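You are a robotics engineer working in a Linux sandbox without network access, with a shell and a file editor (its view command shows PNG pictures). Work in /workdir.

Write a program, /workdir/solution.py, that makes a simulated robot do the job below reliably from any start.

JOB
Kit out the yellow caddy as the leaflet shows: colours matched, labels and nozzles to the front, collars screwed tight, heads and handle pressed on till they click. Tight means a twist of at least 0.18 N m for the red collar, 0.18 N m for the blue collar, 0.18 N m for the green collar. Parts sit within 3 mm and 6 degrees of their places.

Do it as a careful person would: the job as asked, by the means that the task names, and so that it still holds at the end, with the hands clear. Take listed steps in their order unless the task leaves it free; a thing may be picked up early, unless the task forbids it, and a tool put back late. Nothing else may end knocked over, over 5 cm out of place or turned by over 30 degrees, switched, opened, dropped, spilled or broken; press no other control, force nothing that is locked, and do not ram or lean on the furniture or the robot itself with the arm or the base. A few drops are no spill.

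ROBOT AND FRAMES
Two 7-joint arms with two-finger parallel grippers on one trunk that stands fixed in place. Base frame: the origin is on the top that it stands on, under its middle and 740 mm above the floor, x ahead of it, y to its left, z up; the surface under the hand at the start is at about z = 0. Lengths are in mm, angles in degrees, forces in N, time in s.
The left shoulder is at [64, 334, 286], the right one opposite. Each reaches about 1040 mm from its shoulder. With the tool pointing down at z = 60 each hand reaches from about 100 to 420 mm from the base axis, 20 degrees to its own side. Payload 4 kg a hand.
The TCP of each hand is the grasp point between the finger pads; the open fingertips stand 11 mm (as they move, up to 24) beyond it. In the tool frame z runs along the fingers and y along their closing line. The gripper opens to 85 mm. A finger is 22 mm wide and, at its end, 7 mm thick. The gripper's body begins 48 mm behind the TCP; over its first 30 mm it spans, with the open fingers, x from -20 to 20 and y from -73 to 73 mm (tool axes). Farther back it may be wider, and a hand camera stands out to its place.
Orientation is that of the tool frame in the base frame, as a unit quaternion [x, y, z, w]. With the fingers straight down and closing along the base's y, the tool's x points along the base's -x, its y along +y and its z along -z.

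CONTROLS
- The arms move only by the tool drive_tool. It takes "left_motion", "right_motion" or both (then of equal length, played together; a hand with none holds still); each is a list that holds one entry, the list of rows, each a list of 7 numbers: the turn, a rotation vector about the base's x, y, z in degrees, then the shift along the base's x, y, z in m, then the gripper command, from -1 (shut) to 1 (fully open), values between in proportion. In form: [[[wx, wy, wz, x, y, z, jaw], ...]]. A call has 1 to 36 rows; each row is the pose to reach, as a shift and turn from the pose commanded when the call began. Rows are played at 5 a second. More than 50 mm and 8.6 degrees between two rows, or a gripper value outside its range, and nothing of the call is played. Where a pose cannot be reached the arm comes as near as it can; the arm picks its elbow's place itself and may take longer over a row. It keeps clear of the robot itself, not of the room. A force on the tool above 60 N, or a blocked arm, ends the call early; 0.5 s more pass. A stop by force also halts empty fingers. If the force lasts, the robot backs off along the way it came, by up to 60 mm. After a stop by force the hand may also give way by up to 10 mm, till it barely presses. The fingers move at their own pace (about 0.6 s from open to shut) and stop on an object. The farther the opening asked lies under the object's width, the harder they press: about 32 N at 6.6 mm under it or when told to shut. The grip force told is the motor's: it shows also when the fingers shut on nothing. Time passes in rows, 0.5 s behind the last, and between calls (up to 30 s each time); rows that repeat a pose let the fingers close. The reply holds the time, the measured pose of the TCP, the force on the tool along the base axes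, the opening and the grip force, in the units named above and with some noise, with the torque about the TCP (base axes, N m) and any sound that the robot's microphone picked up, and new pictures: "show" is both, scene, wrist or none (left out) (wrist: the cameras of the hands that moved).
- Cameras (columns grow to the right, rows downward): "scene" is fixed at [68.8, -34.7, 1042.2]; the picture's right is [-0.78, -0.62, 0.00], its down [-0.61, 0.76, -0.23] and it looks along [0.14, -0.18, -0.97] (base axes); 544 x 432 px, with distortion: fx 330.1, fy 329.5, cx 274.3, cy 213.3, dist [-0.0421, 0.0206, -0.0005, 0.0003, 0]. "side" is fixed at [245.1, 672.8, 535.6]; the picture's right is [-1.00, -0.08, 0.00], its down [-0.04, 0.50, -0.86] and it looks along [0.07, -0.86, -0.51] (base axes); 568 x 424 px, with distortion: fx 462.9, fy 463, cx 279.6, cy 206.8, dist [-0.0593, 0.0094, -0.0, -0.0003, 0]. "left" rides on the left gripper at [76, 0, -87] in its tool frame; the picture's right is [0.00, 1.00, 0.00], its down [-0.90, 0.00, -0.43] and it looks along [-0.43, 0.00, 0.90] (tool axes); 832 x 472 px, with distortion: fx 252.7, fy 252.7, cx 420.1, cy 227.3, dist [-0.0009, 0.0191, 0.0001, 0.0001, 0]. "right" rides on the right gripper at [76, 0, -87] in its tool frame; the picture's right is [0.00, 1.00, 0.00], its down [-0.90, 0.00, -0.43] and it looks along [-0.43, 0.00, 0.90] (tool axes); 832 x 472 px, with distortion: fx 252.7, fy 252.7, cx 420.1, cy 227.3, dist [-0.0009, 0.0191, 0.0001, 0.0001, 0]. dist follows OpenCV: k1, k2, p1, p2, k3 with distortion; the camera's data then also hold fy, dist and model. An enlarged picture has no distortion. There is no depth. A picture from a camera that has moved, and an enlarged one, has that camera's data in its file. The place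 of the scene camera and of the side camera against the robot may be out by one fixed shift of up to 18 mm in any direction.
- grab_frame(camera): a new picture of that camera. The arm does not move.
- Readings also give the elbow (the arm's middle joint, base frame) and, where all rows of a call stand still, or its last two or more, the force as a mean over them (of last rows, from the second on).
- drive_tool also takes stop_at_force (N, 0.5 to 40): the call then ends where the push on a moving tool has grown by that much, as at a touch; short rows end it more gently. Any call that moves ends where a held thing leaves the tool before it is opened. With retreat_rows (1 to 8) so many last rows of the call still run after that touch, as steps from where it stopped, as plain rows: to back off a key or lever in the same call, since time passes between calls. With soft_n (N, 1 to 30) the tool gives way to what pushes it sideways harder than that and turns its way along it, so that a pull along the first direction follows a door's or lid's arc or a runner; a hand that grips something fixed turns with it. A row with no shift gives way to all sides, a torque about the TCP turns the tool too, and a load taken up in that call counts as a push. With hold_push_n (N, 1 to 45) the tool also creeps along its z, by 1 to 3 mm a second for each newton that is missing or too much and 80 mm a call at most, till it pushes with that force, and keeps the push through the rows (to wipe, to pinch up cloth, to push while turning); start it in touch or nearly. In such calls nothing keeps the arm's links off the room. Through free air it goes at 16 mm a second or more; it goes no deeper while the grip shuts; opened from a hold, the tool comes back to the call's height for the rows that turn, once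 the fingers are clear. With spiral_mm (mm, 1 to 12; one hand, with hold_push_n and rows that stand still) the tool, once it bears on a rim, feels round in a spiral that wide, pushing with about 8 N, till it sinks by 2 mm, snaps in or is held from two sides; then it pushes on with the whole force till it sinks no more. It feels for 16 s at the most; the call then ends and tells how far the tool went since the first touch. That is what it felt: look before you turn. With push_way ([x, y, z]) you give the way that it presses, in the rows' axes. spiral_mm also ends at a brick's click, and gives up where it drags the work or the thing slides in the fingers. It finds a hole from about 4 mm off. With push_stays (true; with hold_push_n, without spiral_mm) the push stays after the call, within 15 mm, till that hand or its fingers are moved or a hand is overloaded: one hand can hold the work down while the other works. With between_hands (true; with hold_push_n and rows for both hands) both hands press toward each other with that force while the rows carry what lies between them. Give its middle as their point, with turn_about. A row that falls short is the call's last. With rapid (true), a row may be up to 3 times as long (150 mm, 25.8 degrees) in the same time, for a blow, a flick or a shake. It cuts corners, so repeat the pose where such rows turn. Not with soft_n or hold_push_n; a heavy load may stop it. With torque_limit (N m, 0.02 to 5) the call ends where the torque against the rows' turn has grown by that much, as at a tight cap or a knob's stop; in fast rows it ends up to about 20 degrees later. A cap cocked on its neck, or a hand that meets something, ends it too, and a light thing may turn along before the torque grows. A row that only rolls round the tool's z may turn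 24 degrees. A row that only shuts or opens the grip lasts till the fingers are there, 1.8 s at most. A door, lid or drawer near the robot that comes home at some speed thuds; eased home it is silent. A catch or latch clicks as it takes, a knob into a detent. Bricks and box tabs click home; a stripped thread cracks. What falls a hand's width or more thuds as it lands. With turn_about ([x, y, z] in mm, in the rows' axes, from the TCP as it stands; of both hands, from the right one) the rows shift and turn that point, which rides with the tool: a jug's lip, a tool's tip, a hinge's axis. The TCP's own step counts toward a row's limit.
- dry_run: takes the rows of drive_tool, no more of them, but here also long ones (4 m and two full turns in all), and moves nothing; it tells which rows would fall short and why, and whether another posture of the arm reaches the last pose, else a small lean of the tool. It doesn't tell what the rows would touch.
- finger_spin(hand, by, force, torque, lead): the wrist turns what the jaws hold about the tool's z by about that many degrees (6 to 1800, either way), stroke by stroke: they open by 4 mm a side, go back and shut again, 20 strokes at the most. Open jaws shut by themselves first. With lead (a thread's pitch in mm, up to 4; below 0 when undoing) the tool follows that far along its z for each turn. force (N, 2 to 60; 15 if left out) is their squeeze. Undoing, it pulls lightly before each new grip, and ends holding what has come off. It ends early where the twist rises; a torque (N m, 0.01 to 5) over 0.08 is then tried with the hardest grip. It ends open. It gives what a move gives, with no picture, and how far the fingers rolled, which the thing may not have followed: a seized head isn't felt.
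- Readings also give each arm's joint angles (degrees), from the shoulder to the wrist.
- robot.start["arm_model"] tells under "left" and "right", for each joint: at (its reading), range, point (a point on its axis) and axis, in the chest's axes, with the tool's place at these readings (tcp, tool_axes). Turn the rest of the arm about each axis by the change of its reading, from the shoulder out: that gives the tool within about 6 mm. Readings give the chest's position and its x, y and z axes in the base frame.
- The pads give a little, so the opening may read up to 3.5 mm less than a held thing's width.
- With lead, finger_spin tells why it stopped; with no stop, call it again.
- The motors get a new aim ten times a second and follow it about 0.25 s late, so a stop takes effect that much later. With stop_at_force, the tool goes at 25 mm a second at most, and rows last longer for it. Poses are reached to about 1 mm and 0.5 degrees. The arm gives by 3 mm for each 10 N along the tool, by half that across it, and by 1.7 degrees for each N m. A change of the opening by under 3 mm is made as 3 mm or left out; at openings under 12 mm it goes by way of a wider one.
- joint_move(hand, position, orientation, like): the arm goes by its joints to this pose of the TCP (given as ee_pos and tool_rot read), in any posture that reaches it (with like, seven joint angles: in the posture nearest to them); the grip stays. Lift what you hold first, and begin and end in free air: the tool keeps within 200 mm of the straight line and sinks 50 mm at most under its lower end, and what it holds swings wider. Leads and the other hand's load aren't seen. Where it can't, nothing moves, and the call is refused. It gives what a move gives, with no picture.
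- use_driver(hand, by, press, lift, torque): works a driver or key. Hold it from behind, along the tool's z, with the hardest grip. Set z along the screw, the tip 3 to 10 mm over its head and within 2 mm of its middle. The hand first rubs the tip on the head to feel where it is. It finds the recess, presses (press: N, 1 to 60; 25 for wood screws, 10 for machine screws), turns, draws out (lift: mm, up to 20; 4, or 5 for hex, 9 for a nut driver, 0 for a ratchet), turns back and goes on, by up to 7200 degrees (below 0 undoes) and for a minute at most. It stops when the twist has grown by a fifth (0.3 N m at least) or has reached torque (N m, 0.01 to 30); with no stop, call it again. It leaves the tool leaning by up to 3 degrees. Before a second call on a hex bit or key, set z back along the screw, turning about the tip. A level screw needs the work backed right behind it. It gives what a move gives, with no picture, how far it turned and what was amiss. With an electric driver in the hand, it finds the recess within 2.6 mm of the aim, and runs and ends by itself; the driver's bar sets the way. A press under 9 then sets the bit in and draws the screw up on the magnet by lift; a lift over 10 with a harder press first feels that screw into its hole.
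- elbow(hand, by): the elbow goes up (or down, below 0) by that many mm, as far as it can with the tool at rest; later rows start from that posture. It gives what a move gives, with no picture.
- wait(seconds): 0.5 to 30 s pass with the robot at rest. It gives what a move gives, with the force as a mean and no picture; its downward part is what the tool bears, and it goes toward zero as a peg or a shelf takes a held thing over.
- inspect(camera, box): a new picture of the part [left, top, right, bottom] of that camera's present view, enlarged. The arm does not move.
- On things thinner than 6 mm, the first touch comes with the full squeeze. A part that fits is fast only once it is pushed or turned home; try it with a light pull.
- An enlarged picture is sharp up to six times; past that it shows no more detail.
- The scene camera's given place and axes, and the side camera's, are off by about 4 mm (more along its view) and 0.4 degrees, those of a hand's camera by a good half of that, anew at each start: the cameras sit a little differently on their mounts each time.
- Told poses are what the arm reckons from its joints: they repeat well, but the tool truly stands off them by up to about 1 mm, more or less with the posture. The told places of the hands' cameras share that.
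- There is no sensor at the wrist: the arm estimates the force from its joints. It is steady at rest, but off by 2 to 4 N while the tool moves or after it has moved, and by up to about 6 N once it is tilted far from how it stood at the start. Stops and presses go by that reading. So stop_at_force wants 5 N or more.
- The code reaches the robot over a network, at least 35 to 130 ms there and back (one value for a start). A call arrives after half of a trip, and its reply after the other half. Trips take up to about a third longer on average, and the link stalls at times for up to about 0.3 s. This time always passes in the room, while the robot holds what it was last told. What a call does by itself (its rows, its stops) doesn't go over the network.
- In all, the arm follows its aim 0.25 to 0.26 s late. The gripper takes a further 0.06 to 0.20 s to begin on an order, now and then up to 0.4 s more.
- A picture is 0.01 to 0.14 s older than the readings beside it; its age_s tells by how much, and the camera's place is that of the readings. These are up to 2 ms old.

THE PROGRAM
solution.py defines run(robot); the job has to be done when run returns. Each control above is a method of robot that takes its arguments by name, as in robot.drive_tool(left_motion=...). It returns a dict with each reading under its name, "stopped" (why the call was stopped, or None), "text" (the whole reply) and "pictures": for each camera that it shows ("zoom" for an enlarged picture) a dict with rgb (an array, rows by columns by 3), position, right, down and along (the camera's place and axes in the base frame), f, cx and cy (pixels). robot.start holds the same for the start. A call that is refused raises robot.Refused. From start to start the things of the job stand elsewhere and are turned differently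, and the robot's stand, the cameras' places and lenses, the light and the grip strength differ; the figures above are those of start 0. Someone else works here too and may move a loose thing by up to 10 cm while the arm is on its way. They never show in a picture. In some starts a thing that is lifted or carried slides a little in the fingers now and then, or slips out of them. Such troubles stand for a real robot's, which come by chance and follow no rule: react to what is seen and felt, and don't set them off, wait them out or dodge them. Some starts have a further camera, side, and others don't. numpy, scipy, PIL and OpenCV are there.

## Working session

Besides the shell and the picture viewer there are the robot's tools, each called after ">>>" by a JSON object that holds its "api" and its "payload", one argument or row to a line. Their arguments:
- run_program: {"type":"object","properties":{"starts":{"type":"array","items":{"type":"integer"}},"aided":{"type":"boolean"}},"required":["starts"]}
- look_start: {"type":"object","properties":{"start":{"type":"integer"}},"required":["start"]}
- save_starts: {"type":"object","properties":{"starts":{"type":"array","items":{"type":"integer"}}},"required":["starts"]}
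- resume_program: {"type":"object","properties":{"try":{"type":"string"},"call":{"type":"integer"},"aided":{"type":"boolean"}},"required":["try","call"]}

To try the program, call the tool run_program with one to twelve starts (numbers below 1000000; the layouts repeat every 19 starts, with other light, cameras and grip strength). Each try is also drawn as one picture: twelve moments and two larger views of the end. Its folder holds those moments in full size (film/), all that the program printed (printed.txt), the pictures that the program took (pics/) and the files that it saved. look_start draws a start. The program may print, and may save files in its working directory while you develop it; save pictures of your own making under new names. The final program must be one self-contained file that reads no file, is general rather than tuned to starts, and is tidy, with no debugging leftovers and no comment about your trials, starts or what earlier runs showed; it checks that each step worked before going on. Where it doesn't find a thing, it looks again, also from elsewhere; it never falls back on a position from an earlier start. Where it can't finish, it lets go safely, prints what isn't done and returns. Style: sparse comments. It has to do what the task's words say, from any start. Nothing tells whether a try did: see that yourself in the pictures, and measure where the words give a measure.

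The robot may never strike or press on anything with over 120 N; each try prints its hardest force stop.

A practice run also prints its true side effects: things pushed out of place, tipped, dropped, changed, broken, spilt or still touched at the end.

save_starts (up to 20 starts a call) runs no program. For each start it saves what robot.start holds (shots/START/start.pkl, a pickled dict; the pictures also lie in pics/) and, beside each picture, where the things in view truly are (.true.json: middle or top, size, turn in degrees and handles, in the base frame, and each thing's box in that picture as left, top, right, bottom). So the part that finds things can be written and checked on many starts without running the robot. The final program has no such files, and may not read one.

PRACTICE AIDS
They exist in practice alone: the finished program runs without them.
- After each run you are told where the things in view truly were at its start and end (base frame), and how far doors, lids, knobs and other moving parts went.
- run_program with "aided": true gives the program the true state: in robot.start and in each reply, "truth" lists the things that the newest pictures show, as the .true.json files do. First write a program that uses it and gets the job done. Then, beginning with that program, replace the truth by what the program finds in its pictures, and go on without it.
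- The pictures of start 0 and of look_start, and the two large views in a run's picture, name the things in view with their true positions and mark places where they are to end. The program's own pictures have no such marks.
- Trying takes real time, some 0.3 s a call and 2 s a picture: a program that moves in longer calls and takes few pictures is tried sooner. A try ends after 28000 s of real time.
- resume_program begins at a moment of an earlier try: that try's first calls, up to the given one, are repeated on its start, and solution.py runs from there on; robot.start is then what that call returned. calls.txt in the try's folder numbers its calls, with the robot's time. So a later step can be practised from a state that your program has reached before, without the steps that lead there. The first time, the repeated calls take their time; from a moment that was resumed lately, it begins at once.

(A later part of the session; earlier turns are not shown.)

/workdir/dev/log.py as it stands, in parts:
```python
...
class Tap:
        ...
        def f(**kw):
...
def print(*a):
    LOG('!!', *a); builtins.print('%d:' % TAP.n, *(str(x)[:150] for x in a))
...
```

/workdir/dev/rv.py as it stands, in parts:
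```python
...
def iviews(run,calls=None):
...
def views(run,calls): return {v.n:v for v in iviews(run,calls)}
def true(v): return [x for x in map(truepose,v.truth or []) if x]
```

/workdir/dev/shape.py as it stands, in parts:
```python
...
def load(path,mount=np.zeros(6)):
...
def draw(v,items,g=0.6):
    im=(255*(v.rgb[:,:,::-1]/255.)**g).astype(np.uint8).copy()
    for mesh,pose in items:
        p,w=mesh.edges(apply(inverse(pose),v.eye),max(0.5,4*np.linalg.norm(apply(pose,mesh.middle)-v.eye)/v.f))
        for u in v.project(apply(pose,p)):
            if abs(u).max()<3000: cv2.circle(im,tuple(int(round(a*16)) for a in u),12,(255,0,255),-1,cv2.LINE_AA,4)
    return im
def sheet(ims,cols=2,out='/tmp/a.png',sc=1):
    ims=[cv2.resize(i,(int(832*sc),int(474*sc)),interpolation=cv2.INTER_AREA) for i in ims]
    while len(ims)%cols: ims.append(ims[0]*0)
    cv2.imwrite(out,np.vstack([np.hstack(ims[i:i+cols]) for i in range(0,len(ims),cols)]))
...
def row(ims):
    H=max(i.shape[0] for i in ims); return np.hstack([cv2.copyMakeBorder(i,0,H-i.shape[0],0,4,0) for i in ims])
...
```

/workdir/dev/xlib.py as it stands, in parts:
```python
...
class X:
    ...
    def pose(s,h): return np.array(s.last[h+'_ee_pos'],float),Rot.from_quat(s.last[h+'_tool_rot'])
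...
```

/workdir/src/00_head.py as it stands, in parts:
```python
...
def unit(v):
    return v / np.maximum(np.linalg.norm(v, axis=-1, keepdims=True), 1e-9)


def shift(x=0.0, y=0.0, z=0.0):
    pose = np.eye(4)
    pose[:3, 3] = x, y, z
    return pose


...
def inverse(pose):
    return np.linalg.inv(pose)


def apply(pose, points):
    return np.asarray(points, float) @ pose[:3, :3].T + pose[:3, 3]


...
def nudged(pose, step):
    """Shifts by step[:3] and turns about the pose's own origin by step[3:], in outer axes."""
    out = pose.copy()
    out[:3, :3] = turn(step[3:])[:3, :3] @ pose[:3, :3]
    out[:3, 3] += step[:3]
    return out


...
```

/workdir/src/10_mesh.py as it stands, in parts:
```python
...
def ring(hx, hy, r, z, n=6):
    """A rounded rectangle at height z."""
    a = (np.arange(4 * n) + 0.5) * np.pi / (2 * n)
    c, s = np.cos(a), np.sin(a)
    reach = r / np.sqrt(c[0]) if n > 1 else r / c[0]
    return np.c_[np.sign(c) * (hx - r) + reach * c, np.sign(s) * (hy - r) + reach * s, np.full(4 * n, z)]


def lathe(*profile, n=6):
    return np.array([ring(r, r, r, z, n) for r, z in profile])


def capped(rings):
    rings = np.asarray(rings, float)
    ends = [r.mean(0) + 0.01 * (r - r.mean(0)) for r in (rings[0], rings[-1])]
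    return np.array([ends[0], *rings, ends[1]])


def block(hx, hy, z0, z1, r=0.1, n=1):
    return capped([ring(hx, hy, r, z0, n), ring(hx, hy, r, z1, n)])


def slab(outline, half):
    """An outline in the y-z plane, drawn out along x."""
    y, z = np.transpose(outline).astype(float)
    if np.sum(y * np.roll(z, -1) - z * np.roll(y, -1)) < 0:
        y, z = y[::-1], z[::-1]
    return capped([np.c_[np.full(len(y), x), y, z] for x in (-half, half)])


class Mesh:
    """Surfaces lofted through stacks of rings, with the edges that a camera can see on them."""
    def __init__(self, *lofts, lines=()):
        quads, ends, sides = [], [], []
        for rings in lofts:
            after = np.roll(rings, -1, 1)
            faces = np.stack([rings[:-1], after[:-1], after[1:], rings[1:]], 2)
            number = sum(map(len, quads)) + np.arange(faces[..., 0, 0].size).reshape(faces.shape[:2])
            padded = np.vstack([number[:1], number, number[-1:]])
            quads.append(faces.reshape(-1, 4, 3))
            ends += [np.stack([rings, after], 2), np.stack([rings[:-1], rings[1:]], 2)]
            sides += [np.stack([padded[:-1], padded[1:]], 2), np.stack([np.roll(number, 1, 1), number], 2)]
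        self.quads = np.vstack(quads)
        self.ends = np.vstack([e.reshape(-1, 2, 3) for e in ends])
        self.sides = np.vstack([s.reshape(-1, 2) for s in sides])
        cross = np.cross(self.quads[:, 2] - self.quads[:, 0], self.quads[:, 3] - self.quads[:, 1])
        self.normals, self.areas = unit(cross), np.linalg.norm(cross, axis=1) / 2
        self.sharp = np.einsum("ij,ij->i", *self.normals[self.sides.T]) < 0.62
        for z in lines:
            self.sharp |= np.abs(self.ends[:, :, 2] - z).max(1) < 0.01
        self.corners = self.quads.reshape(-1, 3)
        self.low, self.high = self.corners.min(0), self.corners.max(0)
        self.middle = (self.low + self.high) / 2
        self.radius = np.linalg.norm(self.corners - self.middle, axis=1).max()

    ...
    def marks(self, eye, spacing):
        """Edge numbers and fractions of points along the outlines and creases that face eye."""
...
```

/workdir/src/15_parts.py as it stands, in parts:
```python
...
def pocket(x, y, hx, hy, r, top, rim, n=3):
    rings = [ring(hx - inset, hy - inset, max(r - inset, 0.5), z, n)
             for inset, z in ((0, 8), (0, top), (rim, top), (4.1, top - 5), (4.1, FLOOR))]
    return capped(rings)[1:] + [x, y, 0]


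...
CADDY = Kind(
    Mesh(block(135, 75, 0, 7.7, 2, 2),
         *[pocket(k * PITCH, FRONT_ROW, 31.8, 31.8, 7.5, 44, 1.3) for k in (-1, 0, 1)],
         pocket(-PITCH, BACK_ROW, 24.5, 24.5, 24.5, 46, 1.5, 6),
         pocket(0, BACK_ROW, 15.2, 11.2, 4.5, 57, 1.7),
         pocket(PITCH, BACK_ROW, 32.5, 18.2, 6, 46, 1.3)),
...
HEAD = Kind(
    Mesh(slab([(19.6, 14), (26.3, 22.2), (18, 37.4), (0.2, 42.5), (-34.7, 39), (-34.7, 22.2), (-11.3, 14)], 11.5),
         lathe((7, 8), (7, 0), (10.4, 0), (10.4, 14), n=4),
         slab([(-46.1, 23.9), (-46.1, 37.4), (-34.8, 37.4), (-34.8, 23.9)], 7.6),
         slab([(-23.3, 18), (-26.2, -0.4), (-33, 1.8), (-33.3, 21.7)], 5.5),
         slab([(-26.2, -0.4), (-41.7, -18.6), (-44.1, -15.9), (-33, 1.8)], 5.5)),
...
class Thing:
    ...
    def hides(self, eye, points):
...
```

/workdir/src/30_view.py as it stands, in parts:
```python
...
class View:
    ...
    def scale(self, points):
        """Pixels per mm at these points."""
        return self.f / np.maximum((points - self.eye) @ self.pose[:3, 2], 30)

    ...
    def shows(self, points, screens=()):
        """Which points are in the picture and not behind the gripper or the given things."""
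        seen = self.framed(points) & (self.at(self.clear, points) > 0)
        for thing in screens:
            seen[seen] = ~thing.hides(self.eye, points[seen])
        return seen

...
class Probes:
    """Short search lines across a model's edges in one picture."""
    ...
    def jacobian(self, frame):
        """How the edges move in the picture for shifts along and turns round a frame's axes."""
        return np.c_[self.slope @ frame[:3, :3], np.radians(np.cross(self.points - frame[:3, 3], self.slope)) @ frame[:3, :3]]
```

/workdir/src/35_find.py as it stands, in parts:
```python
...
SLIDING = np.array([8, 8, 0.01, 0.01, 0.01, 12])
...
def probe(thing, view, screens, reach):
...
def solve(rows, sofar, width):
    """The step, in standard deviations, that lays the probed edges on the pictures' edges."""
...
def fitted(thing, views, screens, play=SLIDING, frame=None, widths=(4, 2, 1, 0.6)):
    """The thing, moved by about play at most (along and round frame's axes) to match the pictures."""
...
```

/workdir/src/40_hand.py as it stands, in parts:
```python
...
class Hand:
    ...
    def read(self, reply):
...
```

View /tmp/a.png

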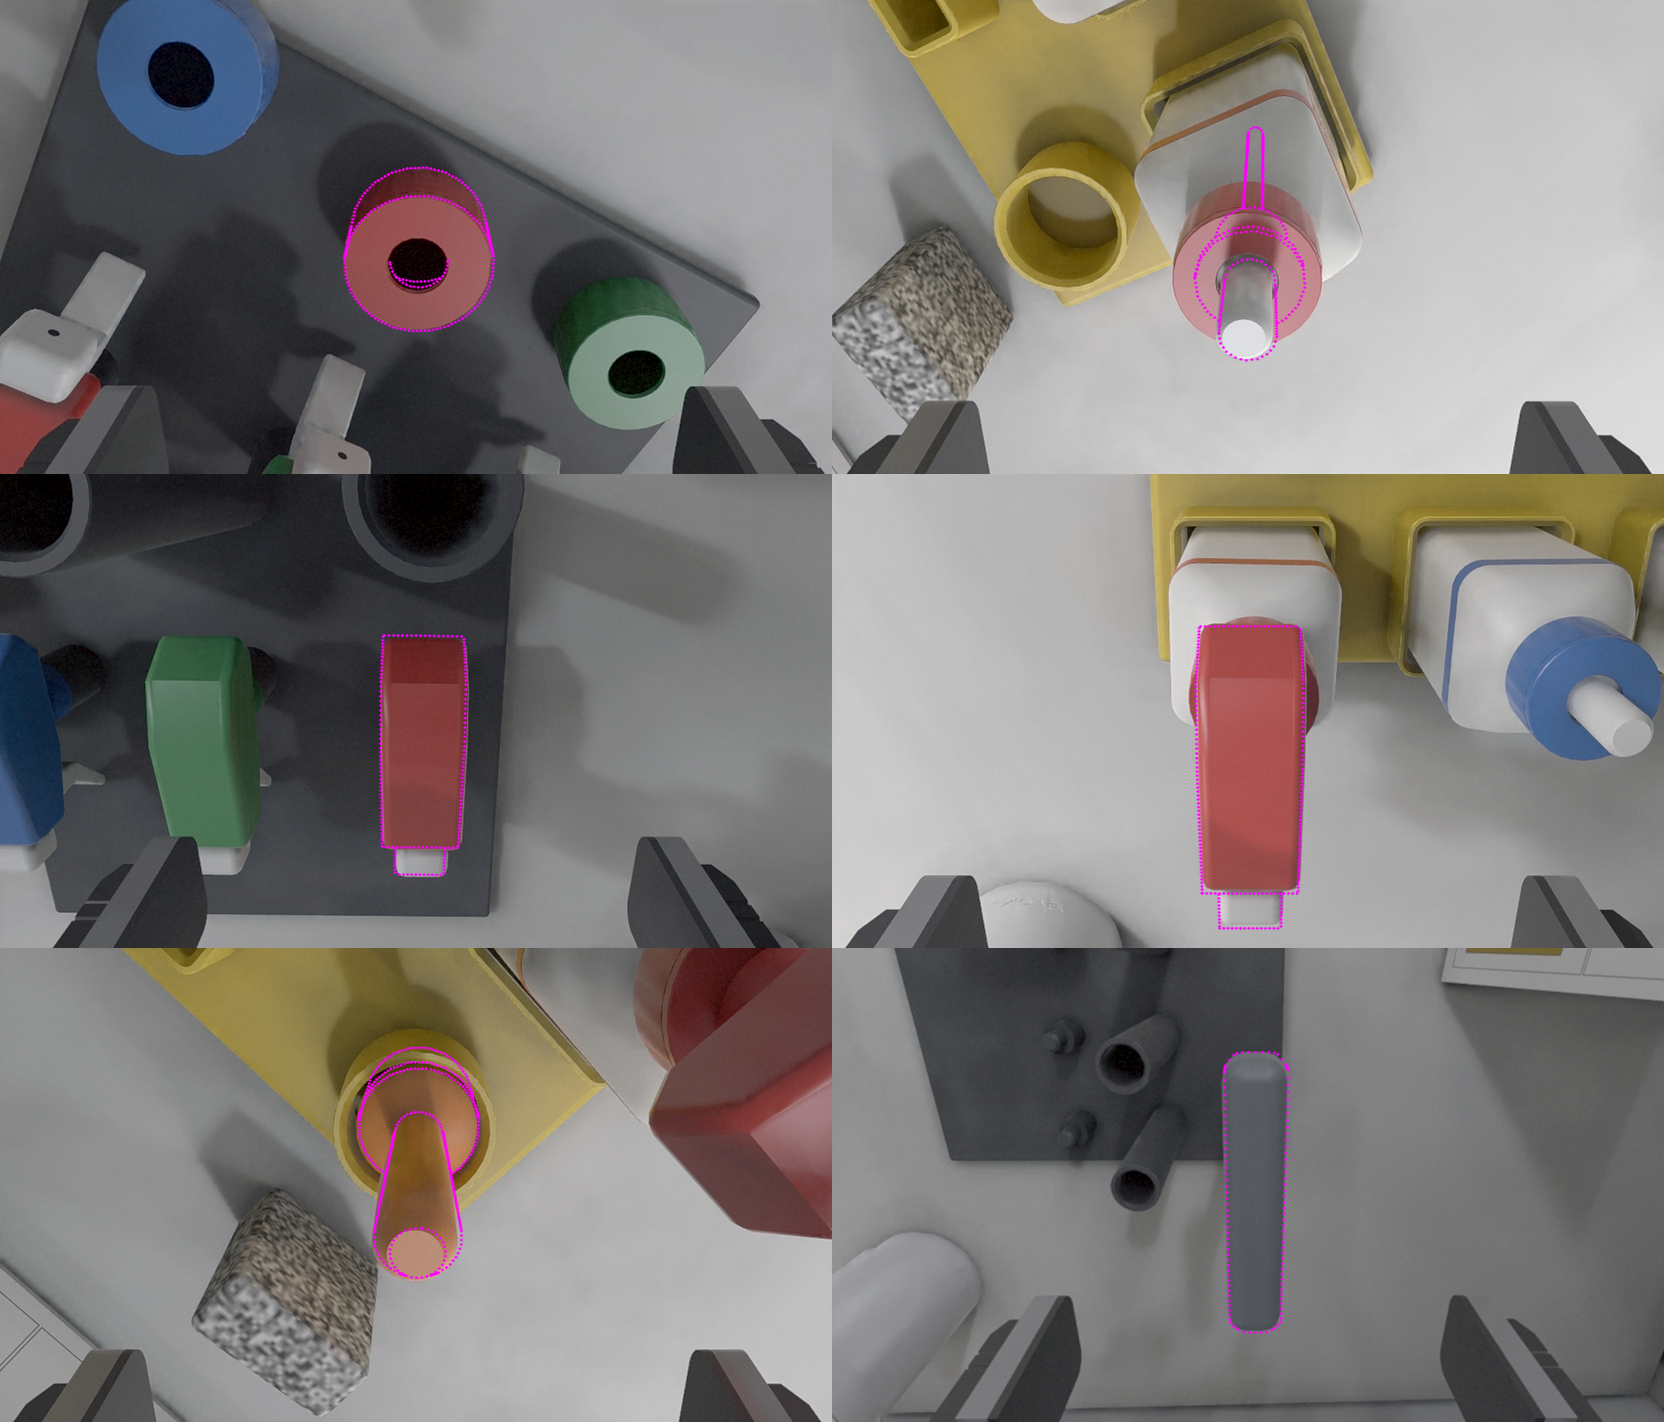

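```bash
cd /workdir && cat > dev/refit.py <<'EOF'
exec(open('/workdir/dev/rv.py').read())
import sys
from types import SimpleNamespace as NS
M={
'BOTTLE':(dict(h=26.9,r=8.6,z0=1.5,b0=88.3,b1=96.5,s=101.5,n0=13.3,nz=122,n1=13,top=140,ni=11),
 lambda p:Mesh(capped([*[ring(p.h,p.h,p.r,z) for z in (p.z0,p.b0,p.b1,p.s)],*lathe((p.n0,p.nz),(p.n1,p.top),(p.ni,p.top),(p.ni,90))]),lines=(p.b0,p.b1))),
'TUBE':(dict(a=2.8,z0=-128,z1=-32,b=9.5,z2=-22,f=13,f0=0,f1=3,s=6,s1=28.5,t=4.7,t1=30),
 lambda p:Mesh(capped(lathe((p.a,p.z0),(p.a,p.z1),(p.b,p.z2),(p.b,p.f0),(p.f,p.f0),(p.f,p.f1),(p.s,p.f1),(p.s,p.s1),(p.t,p.t1),n=4)),lines=(p.t1,))),
'COLLAR':(dict(a=7,top=21.3,u=18.5,i=14.5,z0=0,o=17.8),
 lambda p:Mesh(lathe((p.a,p.top),(p.a,p.u),(p.i,p.u),(p.i,p.z0),(p.o,p.z0),(p.o,p.top),(p.a,p.top)),lines=(p.top,))),
'HEAD':(dict(y0=19.6,z0=14,y1=26.3,z1=22.2,y2=18,z2=37.4,y3=.2,z3=42.5,y4=-34.7,z4=39,z5=22.2,y6=-11.3,hw=11.5,r=10.4,ny=-46.1,n0=23.9,n1=37.4,nw=7.6,tw=5.5),
 lambda p:Mesh(slab([(p.y0,p.z0),(p.y1,p.z1),(p.y2,p.z2),(p.y3,p.z3),(p.y4,p.z4),(p.y4,p.z5),(p.y6,p.z0)],p.hw),
         lathe((7, 8), (7, 0), (p.r, 0), (p.r, 14), n=4),slab([(p.ny,p.n0),(p.ny,p.n1),(p.y4-.1,p.n1),(p.y4-.1,p.n0)],p.nw),
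         slab([(-23.3, 18), (-26.2, -0.4), (-33, 1.8), (-33.3, 21.7)],p.tw),slab([(-26.2, -0.4), (-41.7, -18.6), (-44.1, -15.9), (-33, 1.8)],p.tw))),
'BRUSH':(dict(a=18.4,z0=0,z1=22.5,b=18.8,z2=30.8,c=7.4,z3=38.4,d=9.8,z4=110.4,e=6,z5=117.8),
 lambda p:Mesh(capped(lathe((p.a,p.z0),(p.a,p.z1),(p.b,p.z1+.1),(p.b,p.z2),(p.c,p.z3),(p.d,p.z4),(p.e,p.z5),n=5)))),
'PUMICE':(dict(x=27.4,y=12.8,r=4,e=2,z1=2.5,z2=72.3,z3=75),
 lambda p:Mesh(capped([ring(p.x-e,p.y-e,p.r-e,z,2) for e,z in((p.e,0),(0,p.z1),(0,p.z2),(p.e,p.z3))]))),
'HANDLE':(dict(x=10.6,y=6,z0=0,a=9.7,b=10.6,r=7,l=49.5,m=46,e=3,z=223.4),
 lambda p:Mesh(block(p.x,p.y,p.z0,212.8,1,1),capped([ring(p.a-e,p.b-e,p.r-e,x,3) for x,e in((-p.l,p.e),(-p.m,0),(p.m,0),(p.l,p.e))])[...,[2,0,1]]+[0,0,p.z])),
'CADDY':(dict(x=135,y=75,z=7.7,fr=-37,h=31.8,r=7.5,t=44,rim=1.3,c=24.5,ct=46,crim=1.5,br=41,sx=15.2,sy=11.2,sr=4.5,st=57,srim=1.7,px=32.5,py=18.2,pt=46,pr=6,pitch=92),
 lambda p:Mesh(block(p.x,p.y,0,p.z,2,2),*[pocket(k*p.pitch,p.fr,p.h,p.h,p.r,p.t,p.rim) for k in(-1,0,1)],pocket(-p.pitch,p.br,p.c,p.c,p.c,p.ct,p.crim,6),pocket(0,p.br,p.sx,p.sy,p.sr,p.st,p.srim),pocket(p.pitch,p.br,p.px,p.py,p.pr,p.pt,p.rim)))}
name=sys.argv[1]; K=globals()[name]; P0,make=M[name]; keys=list(P0); J=[]
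for run in sys.argv[2:]:
    for v in iviews(run):
        if v.n>400: break
        T=true(v)
        for t in T:
            if t.kind is K and (t.tilt==0 or (K is HEAD and t.tilt==3 and t.pose[2,3]<60)):
                o=[x for x in T if x is not t]; sc=float(v.scale(t.middle)); pr=probe(t,v,o,2)
                if pr and len(pr.points)>60 and sc>2: v.masks={}; J.append((sc*np.random.rand(),v,t,o))
        J=sorted(J,key=lambda j:-j[0])[:36]
print(len(J),[j[1].n for j in J])
play=np.r_[np.full(len(keys),1.),np.tile([.5,.5,.4,.3,.3,.5],len(J))]; so=np.zeros(len(play)); nk=len(keys)
for wd in (1.5,1,.7,.5,.35,.3):
    x=so*play; P={k:P0[k]+d for k,d in zip(keys,x)}; mesh=make(NS(**P)); alts=[make(NS(**{**P,k:P[k]+.005})) for k in keys]; rows=[]
    for i,(_,v,t,o) in enumerate(J):
        fr=shift(*t.middle); pose=nudged(fr,x[nk+6*i:nk+6*i+6])@inverse(fr)@t.pose
        eye=apply(inverse(pose),v.eye); n,f=mesh.marks(eye,np.sqrt(mesh.radius)/4); pts=lambda m:m.ends[n,0]+f[:,None]*(m.ends[n,1]-m.ends[n,0])
        ok=~mesh.hides(eye,pts(mesh))&v.shows(apply(pose,pts(mesh)),o); n,f=n[ok],f[ok]; X=apply(pose,pts(mesh))
        pr=Probes(v,X,unit(mesh.ends[n,1]-mesh.ends[n,0])@pose[:3,:3].T,3*wd); Jac=np.zeros((len(X),len(play)))
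        Jac[:,:nk]=np.stack([np.einsum('ij,ij->i',apply(pose,pts(m))-X,pr.slope)/.005 for m in alts],1); Jac[:,nk+6*i:nk+6*i+6]=pr.jacobian(fr)
        rows.append((pr,Jac*play))
    so+=solve(rows,so,wd)
x=so*play; print(name,{k:(P0[k],round(float(P0[k]+d),1)) for k,d in zip(keys,x)}); print('mean off',x[nk:].reshape(-1,6).mean(0),'sd',x[nk:].reshape(-1,6).std(0))
EOF
export OMP_NUM_THREADS=1 OPENBLAS_NUM_THREADS=1; (for k in TUBE COLLAR HEAD BRUSH; do python3 dev/refit.py $k 011_start9 | tail -2; done > /tmp/o1 2>&1 &  for k in PUMICE HANDLE; do python3 dev/refit.py $k 011_start9 | tail -2; done > /tmp/o2 2>&1; for k in BOTTLE CADDY; do python3 dev/refit.py $k 011_start9 011_start6 | tail -2; done >> /tmp/o2 2>&1; wait); cat /tmp/o1 /tmp/o2
```

```text
TUBE {'a': (2.8, 3.1), 'z0': (-128, -127.2), 'z1': (-32, -32.0), 'b': (9.5, 8.5), 'z2': (-22, -23.5), 'f': (13, 13.1), 'f0': (0, 2.6), 'f1': (3, 2.7), 's': (6, 6.0), 's1': (28.5, 28.2), 't': (4.7, 4.5), 't1': (30, 30.0)}
mean off [-0.05 -0.09  0.01  0.04 -0.02 -0.  ] sd [0.25 0.21 0.09 0.11 0.08 0.01]
COLLAR {'a': (7, 7.2), 'top': (21.3, 21.1), 'u': (18.5, 20.8), 'i': (14.5, 17.6), 'z0': (0, 0.0), 'o': (17.8, 17.6)}
mean off [-0.16 -0.38  0.01 -0.03  0.04  0.02] sd [0.34 0.31 0.21 0.12 0.11 0.06]
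HEAD {'y0': (19.6, 18.9), 'z0': (14, 15.4), 'y1': (26.3, 25.8), 'z1': (22.2, 21.0), 'y2': (18, 16.7), 'z2': (37.4, 36.3), 'y3': (0.2, 0.0), 'z3': (42.5, 41.1), 'y4': (-34.7, -35.6), 'z4': (39, 37.4), 'z5': (22.2, 23.5), 'y6': (-11.3, -10.5), 'hw': (11.5, 12.0), 'r': (10.4, 10.5), 'ny': (-46.1, -46.1), 'n0': (23.9, 23.6), 'n1': (37.4, 37.4), 'nw': (7.6, 7.6), 'tw': (5.5, 5.9)}
mean off [-0.3  -0.07  0.07  0.03  0.03  0.01] sd [0.39 0.48 0.21 0.14 0.13 0.28]
BRUSH {'a': (18.4, 17.9), 'z0': (0, -0.7), 'z1': (22.5, 23.5), 'b': (18.8, 18.9), 'z2': (30.8, 31.1), 'c': (7.4, 7.2), 'z3': (38.4, 40.3), 'd': (9.8, 9.7), 'z4': (110.4, 109.9), 'e': (6, 6.0), 'z5': (117.8, 118.2)}
mean off [ 0.61 -0.28  0.04 -0.05 -0.03 -0.  ] sd [0.28 0.26 0.24 0.1  0.11 0.02]
PUMICE {'x': (27.4, 27.5), 'y': (12.8, 12.7), 'r': (4, 4.4), 'e': (2, 1.5), 'z1': (2.5, 2.6), 'z2': (72.3, 72.4), 'z3': (75, 74.8)}
mean off [-0.04 -0.36  0.01 -0.01 -0.13 -0.1 ] sd [0.28 0.33 0.22 0.08 0.09 0.14]
HANDLE {'x': (10.6, 9.7), 'y': (6, 6.8), 'z0': (0, -0.4), 'a': (9.7, 9.7), 'b': (10.6, 11.3), 'r': (7, 6.8), 'l': (49.5, 48.8), 'm': (46, 45.2), 'e': (3, 2.6), 'z': (223.4, 224.0)}
mean off [-0.22  0.01  0.    0.09  0.08  0.04] sd [0.21 0.08 0.03 0.11 0.15 0.28]
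BOTTLE {'h': (26.9, 27.1), 'r': (8.6, 9.2), 'z0': (1.5, 2.7), 'b0': (88.3, 89.1), 'b1': (96.5, 97.1), 's': (101.5, 98.9), 'n0': (13.3, 14.0), 'nz': (122, 124.0), 'n1': (13, 13.0), 'top': (140, 140.3), 'ni': (11, 11.3)}
mean off [-0.18 -0.32  0.01 -0.03  0.01 -0.05] sd [0.39 0.49 0.13 0.07 0.13 0.16]
CADDY {'x': (135, 135.5), 'y': (75, 75.4), 'z': (7.7, 7.5), 'fr': (-37, -38.4), 'h': (31.8, 31.3), 'r': (7.5, 6.2), 't': (44, 42.6), 'rim': (1.3, -0.3), 'c': (24.5, 24.9), 'ct': (46, 42.8), 'crim': (1.5, 0.2), 'br': (41, 42.4), 'sx': (15.2, 15.5), 'sy': (11.2, 11.4), 'sr': (4.5, 5.3), 'st': (57, 56.7), 'srim': (1.7, 2.0), 'px': (32.5, 32.9), 'py': (18.2, 18.6), 'pt': (46, 45.1), 'pr': (6, 5.2), 'pitch': (92, 92.3)}
mean off [ 0.06 -0.4   0.05  0.05 -0.08  0.06] sd [0.53 0.6  0.19 0.24 0.18 0.26]
```

```bash
cd /workdir && cat > /tmp/q.py <<'EOF'
exec(open('/workdir/dev/rv.py').read())
ims=[]
for run,n in (('011_start6',84),('011_start9',366),('011_start6',55)):
    v=views(run,[n])[n]; T=true(v); c=[t for t in T if t.kind is CADDY][0]
    c=fitted(c,[v],[t for t in T if t is not c],SLIDING/4,widths=(1,.5))
    ims+=[draw(v,[]),draw(v,[(c.kind.mesh,c.pose)])]
sheet(ims)
import collections
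D=collections.defaultdict(set)
for run in ('011_start9','011_start6','011_start17','011_start10'):
    f=open(f'runs/{run}/replies.pkl','rb')
    while True:
        try: n,kw,r=pickle.load(f)
        except EOFError: break
        T=[x for x in map(truepose,(r.get('truth') or []) if isinstance(r,dict) else []) if x]; c=[t for t in T if t.kind is CADDY]
        for t in T:
            if c and t is not c[0]:
                p=apply(inverse(c[0].pose),t.pose[:3,3])
                if abs(p[2]-12)<1 and abs(p[:2]).max()<100: D[t.name].add(tuple(p.round(1)))
for k in D: print(k,len(D[k]),np.mean(list(D[k]),0),np.std(list(D[k]),0))
EOF
export OMP_NUM_THREADS=1 OPENBLAS_NUM_THREADS=1; python3 /tmp/q.py | cut -c1-330
```

```text
red-banded sprayer bottle 14 [-91.44 -38.47  11.86] [0.5  0.9  0.24]
blue-banded sprayer bottle 9 [  0.22 -38.13  12.02] [0.93 0.99 0.06]
green-banded sprayer bottle 7 [ 92.14 -37.86  11.79] [0.64 0.83 0.34]
scrubbing brush 8 [-92.12  40.88  12.15] [0.6  0.78 0.26]
pumice block 6 [91.5  41.5  11.92] [0.5  0.5  0.45]
caddy handle 6 [ 0.5  41.83 12.3 ] [0.96 0.37 0.3 ]
```

View /tmp/a.png

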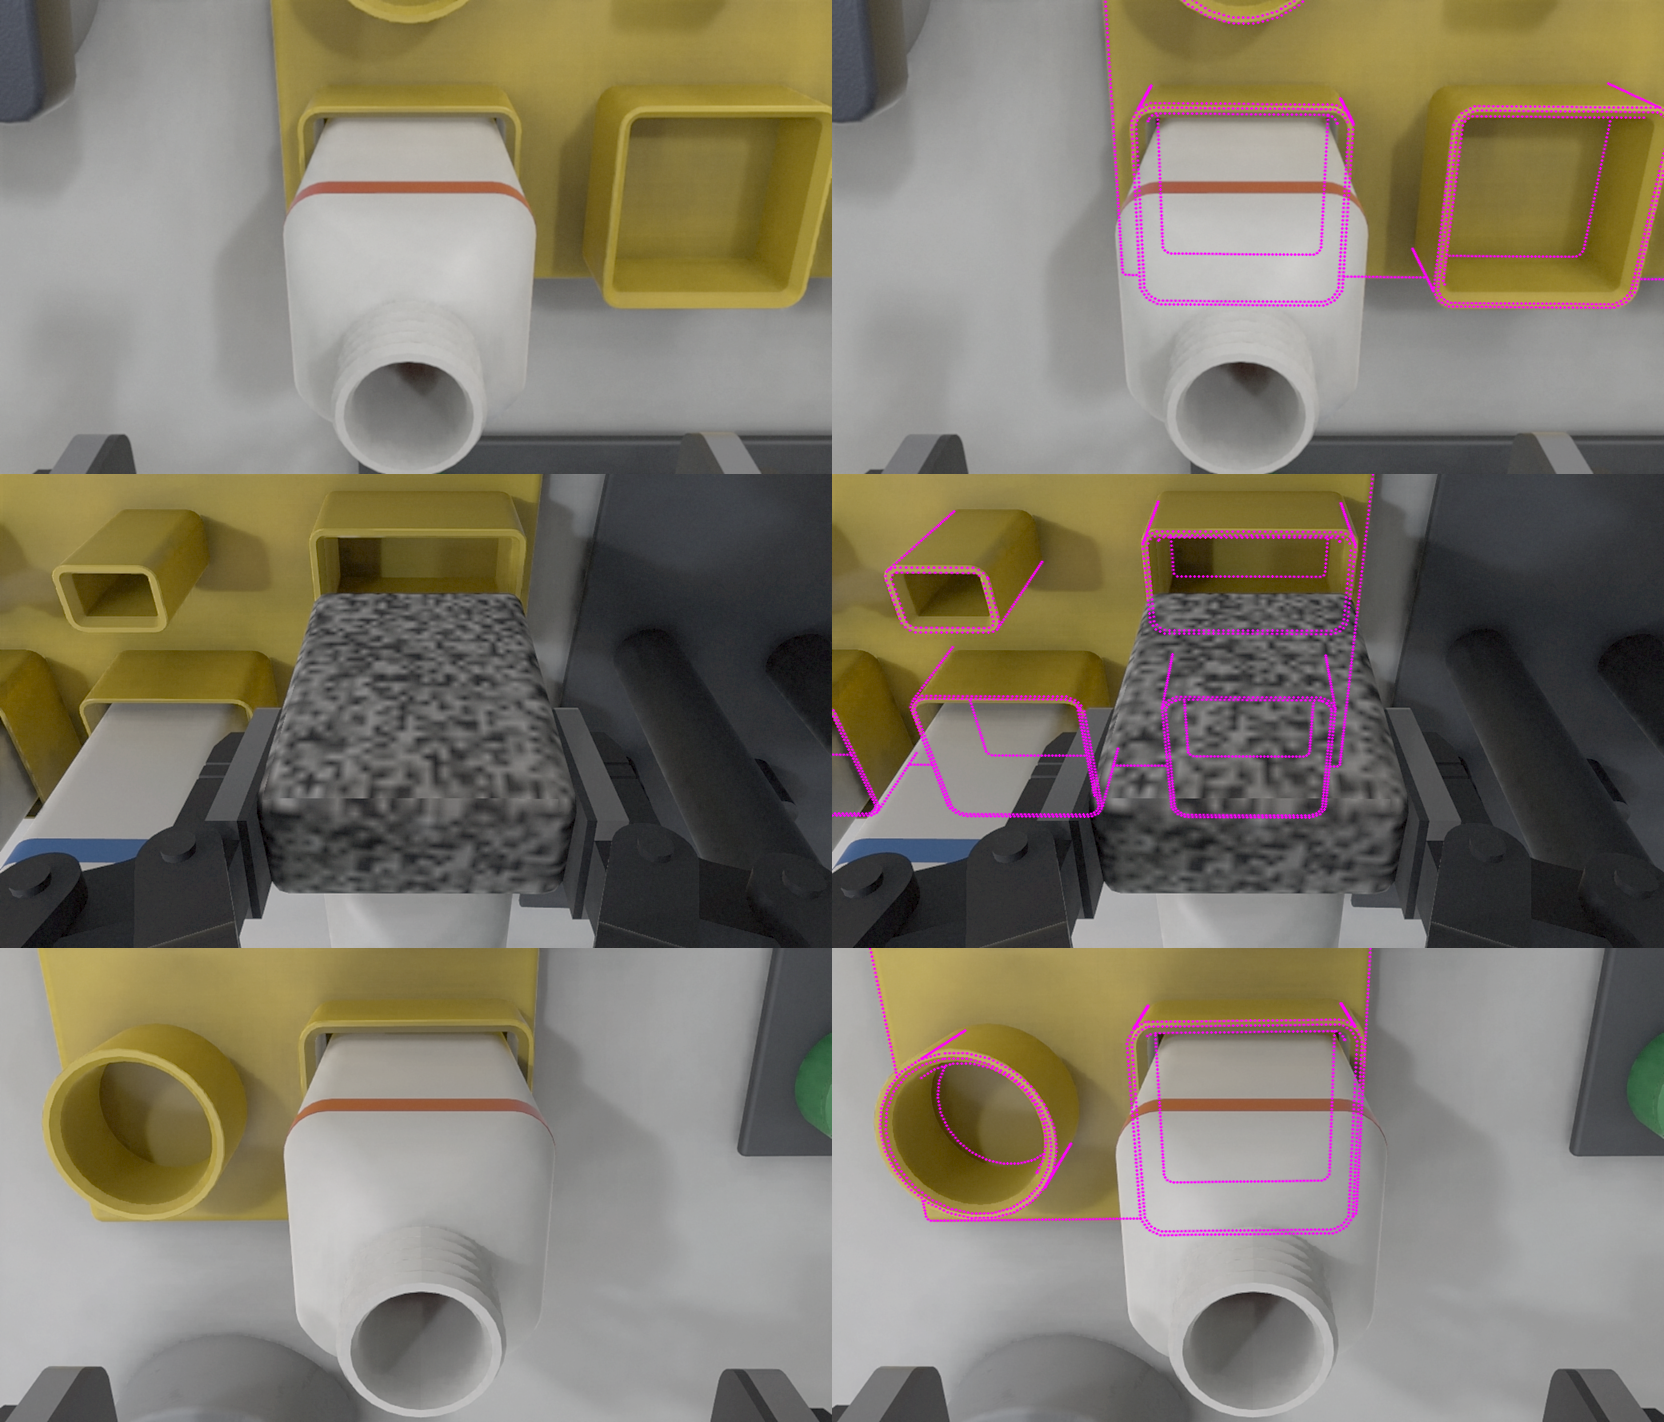

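```bash
cd /workdir && python3 - <<'EOF'
import re
p='src/10_mesh.py'; s=open(p).read()
s=s.replace("r.mean(0) + 0.01 * (r - r.mean(0))","r.mean(0) + 1e-4 * (r - r.mean(0))")
s=s.replace('''self.sharp = np.einsum("ij,ij->i", *self.normals[self.sides.T]) < 0.62''','''self.sharp = (np.einsum("ij,ij->i", *self.normals[self.sides.T]) < 0.62) | np.equal(*self.sides.T)''')
open(p,'w').write(s)
p='dev/refit.py'; s=open(p).read()
a=s.index("'CADDY':"); b=s.index("name=sys.argv")
s=s[:a]+'''\'CADDY':(dict(x=135,y=75,z=7.5,fr=-38,h=31.8,r=6.5,t=43,w=4.1,ch=2.5,c=24.8,ct=44,br=42,sx=15.4,sy=11.3,sr=5,st=56.5,px=32.7,py=18.4,pt=45,pr=5.5,pitch=92,fl=12,ri=1.5),
 lambda p:Mesh(block(p.x,p.y,0,p.z,2,2),*[pk(p,k*p.pitch,p.fr,p.h,p.h,p.r,p.t) for k in(-1,0,1)],pk(p,-p.pitch,p.br,p.c,p.c,p.c,p.ct,6),pk(p,0,p.br,p.sx,p.sy,p.sr,p.st),pk(p,p.pitch,p.br,p.px,p.py,p.pr,p.pt),lines=[t-p.ch for t in(p.t,p.ct,p.st,p.pt)]))}
def pk(p,x,y,hx,hy,r,top,n=3):
    return capped([ring(hx-i,hy-i,max(r-i,.5),z,n) for i,z in((0,8),(0,top),(p.w,top-p.ch),(p.w,p.fl))])[1:]+[x,y,0]
'''+s[b:]
s=s.replace("""(dict(a=7,top=21.3,u=18.5,i=14.5,z0=0,o=17.8),
 lambda p:Mesh(lathe((p.a,p.top),(p.a,p.u),(p.i,p.u),(p.i,p.z0),""","""(dict(a=7,top=21.3,z0=0,o=17.8),
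 lambda p:Mesh(lathe((p.a,p.top),(14.5,19),(14.5,p.z0),""")
s=s.replace("b=9.5,z2=-22,f=13,f0=0,f1=3","b=8.5,z2=-23,f=13,f1=3").replace("p.f0","0")
open(p,'w').write(s)
EOF
export OMP_NUM_THREADS=1 OPENBLAS_NUM_THREADS=1; (for k in TUBE COLLAR; do python3 dev/refit.py $k 011_start9 | tail -2; done > /tmp/o1 2>&1 &  for k in CADDY; do python3 dev/refit.py $k 011_start9 011_start6 011_start17| tail -2; done > /tmp/o2 2>&1; wait); cat /tmp/o1 /tmp/o2
cat > /tmp/q.py <<'EOF'
exec(open('/workdir/dev/rv.py').read())
V=views('011_start9',[128,177]); ims=[]
for n,v in V.items():
    T=sorted(true(v),key=lambda t:np.linalg.norm(apply(t.pose,t.kind.grips[0][0] if t.kind.grips else [0,0,0])-v.tool[:3,3]))[:1]
    for it in ([],[(t.kind.mesh,t.pose) for t in T]): ims.append(cv2.resize(draw(v,it)[50:380,345:505],None,fx=2.5,fy=2.5,interpolation=cv2.INTER_CUBIC))
cv2.imwrite('/tmp/a.png',row(ims))
EOF
python3 /tmp/q.py
```

```text
TUBE {'a': (2.8, 3.1), 'z0': (-128, -127.1), 'z1': (-32, -32.0), 'b': (8.5, 9.4), 'z2': (-23, -21.9), 'f': (13, 13.1), 'f1': (3, 2.3), 's': (6, 6.0), 's1': (28.5, 27.8), 't': (4.7, 4.5), 't1': (30, 29.7)}
mean off [-0.07 -0.05  0.05  0.04 -0.02 -0.01] sd [0.31 0.19 0.09 0.11 0.09 0.01]
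COLLAR {'a': (7, 7.2), 'top': (21.3, 21.2), 'z0': (0, 0.1), 'o': (17.8, 17.6)}
mean off [-0.09 -0.44 -0.   -0.02  0.02  0.02] sd [0.35 0.33 0.13 0.1  0.08 0.04]
CADDY {'x': (135, 135.1), 'y': (75, 75.0), 'z': (7.5, 8.4), 'fr': (-38, -38.0), 'h': (31.8, 31.3), 'r': (6.5, 5.2), 't': (43, 40.6), 'w': (4.1, 3.4), 'ch': (2.5, 0.8), 'c': (24.8, 24.6), 'ct': (44, 43.7), 'br': (42, 42.1), 'sx': (15.4, 14.7), 'sy': (11.3, 10.7), 'sr': (5, 2.4), 'st': (56.5, 54.5), 'px': (32.7, 32.3), 'py': (18.4, 17.8), 'pt': (45, 43.5), 'pr': (5.5, 2.5), 'pitch': (92, 92.2), 'fl': (12, 12.6), 'ri': (1.5, 1.5)}
mean off [-0.12 -0.15  0.05  0.01 -0.01  0.05] sd [0.43 0.44 0.25 0.17 0.15 0.27]
```

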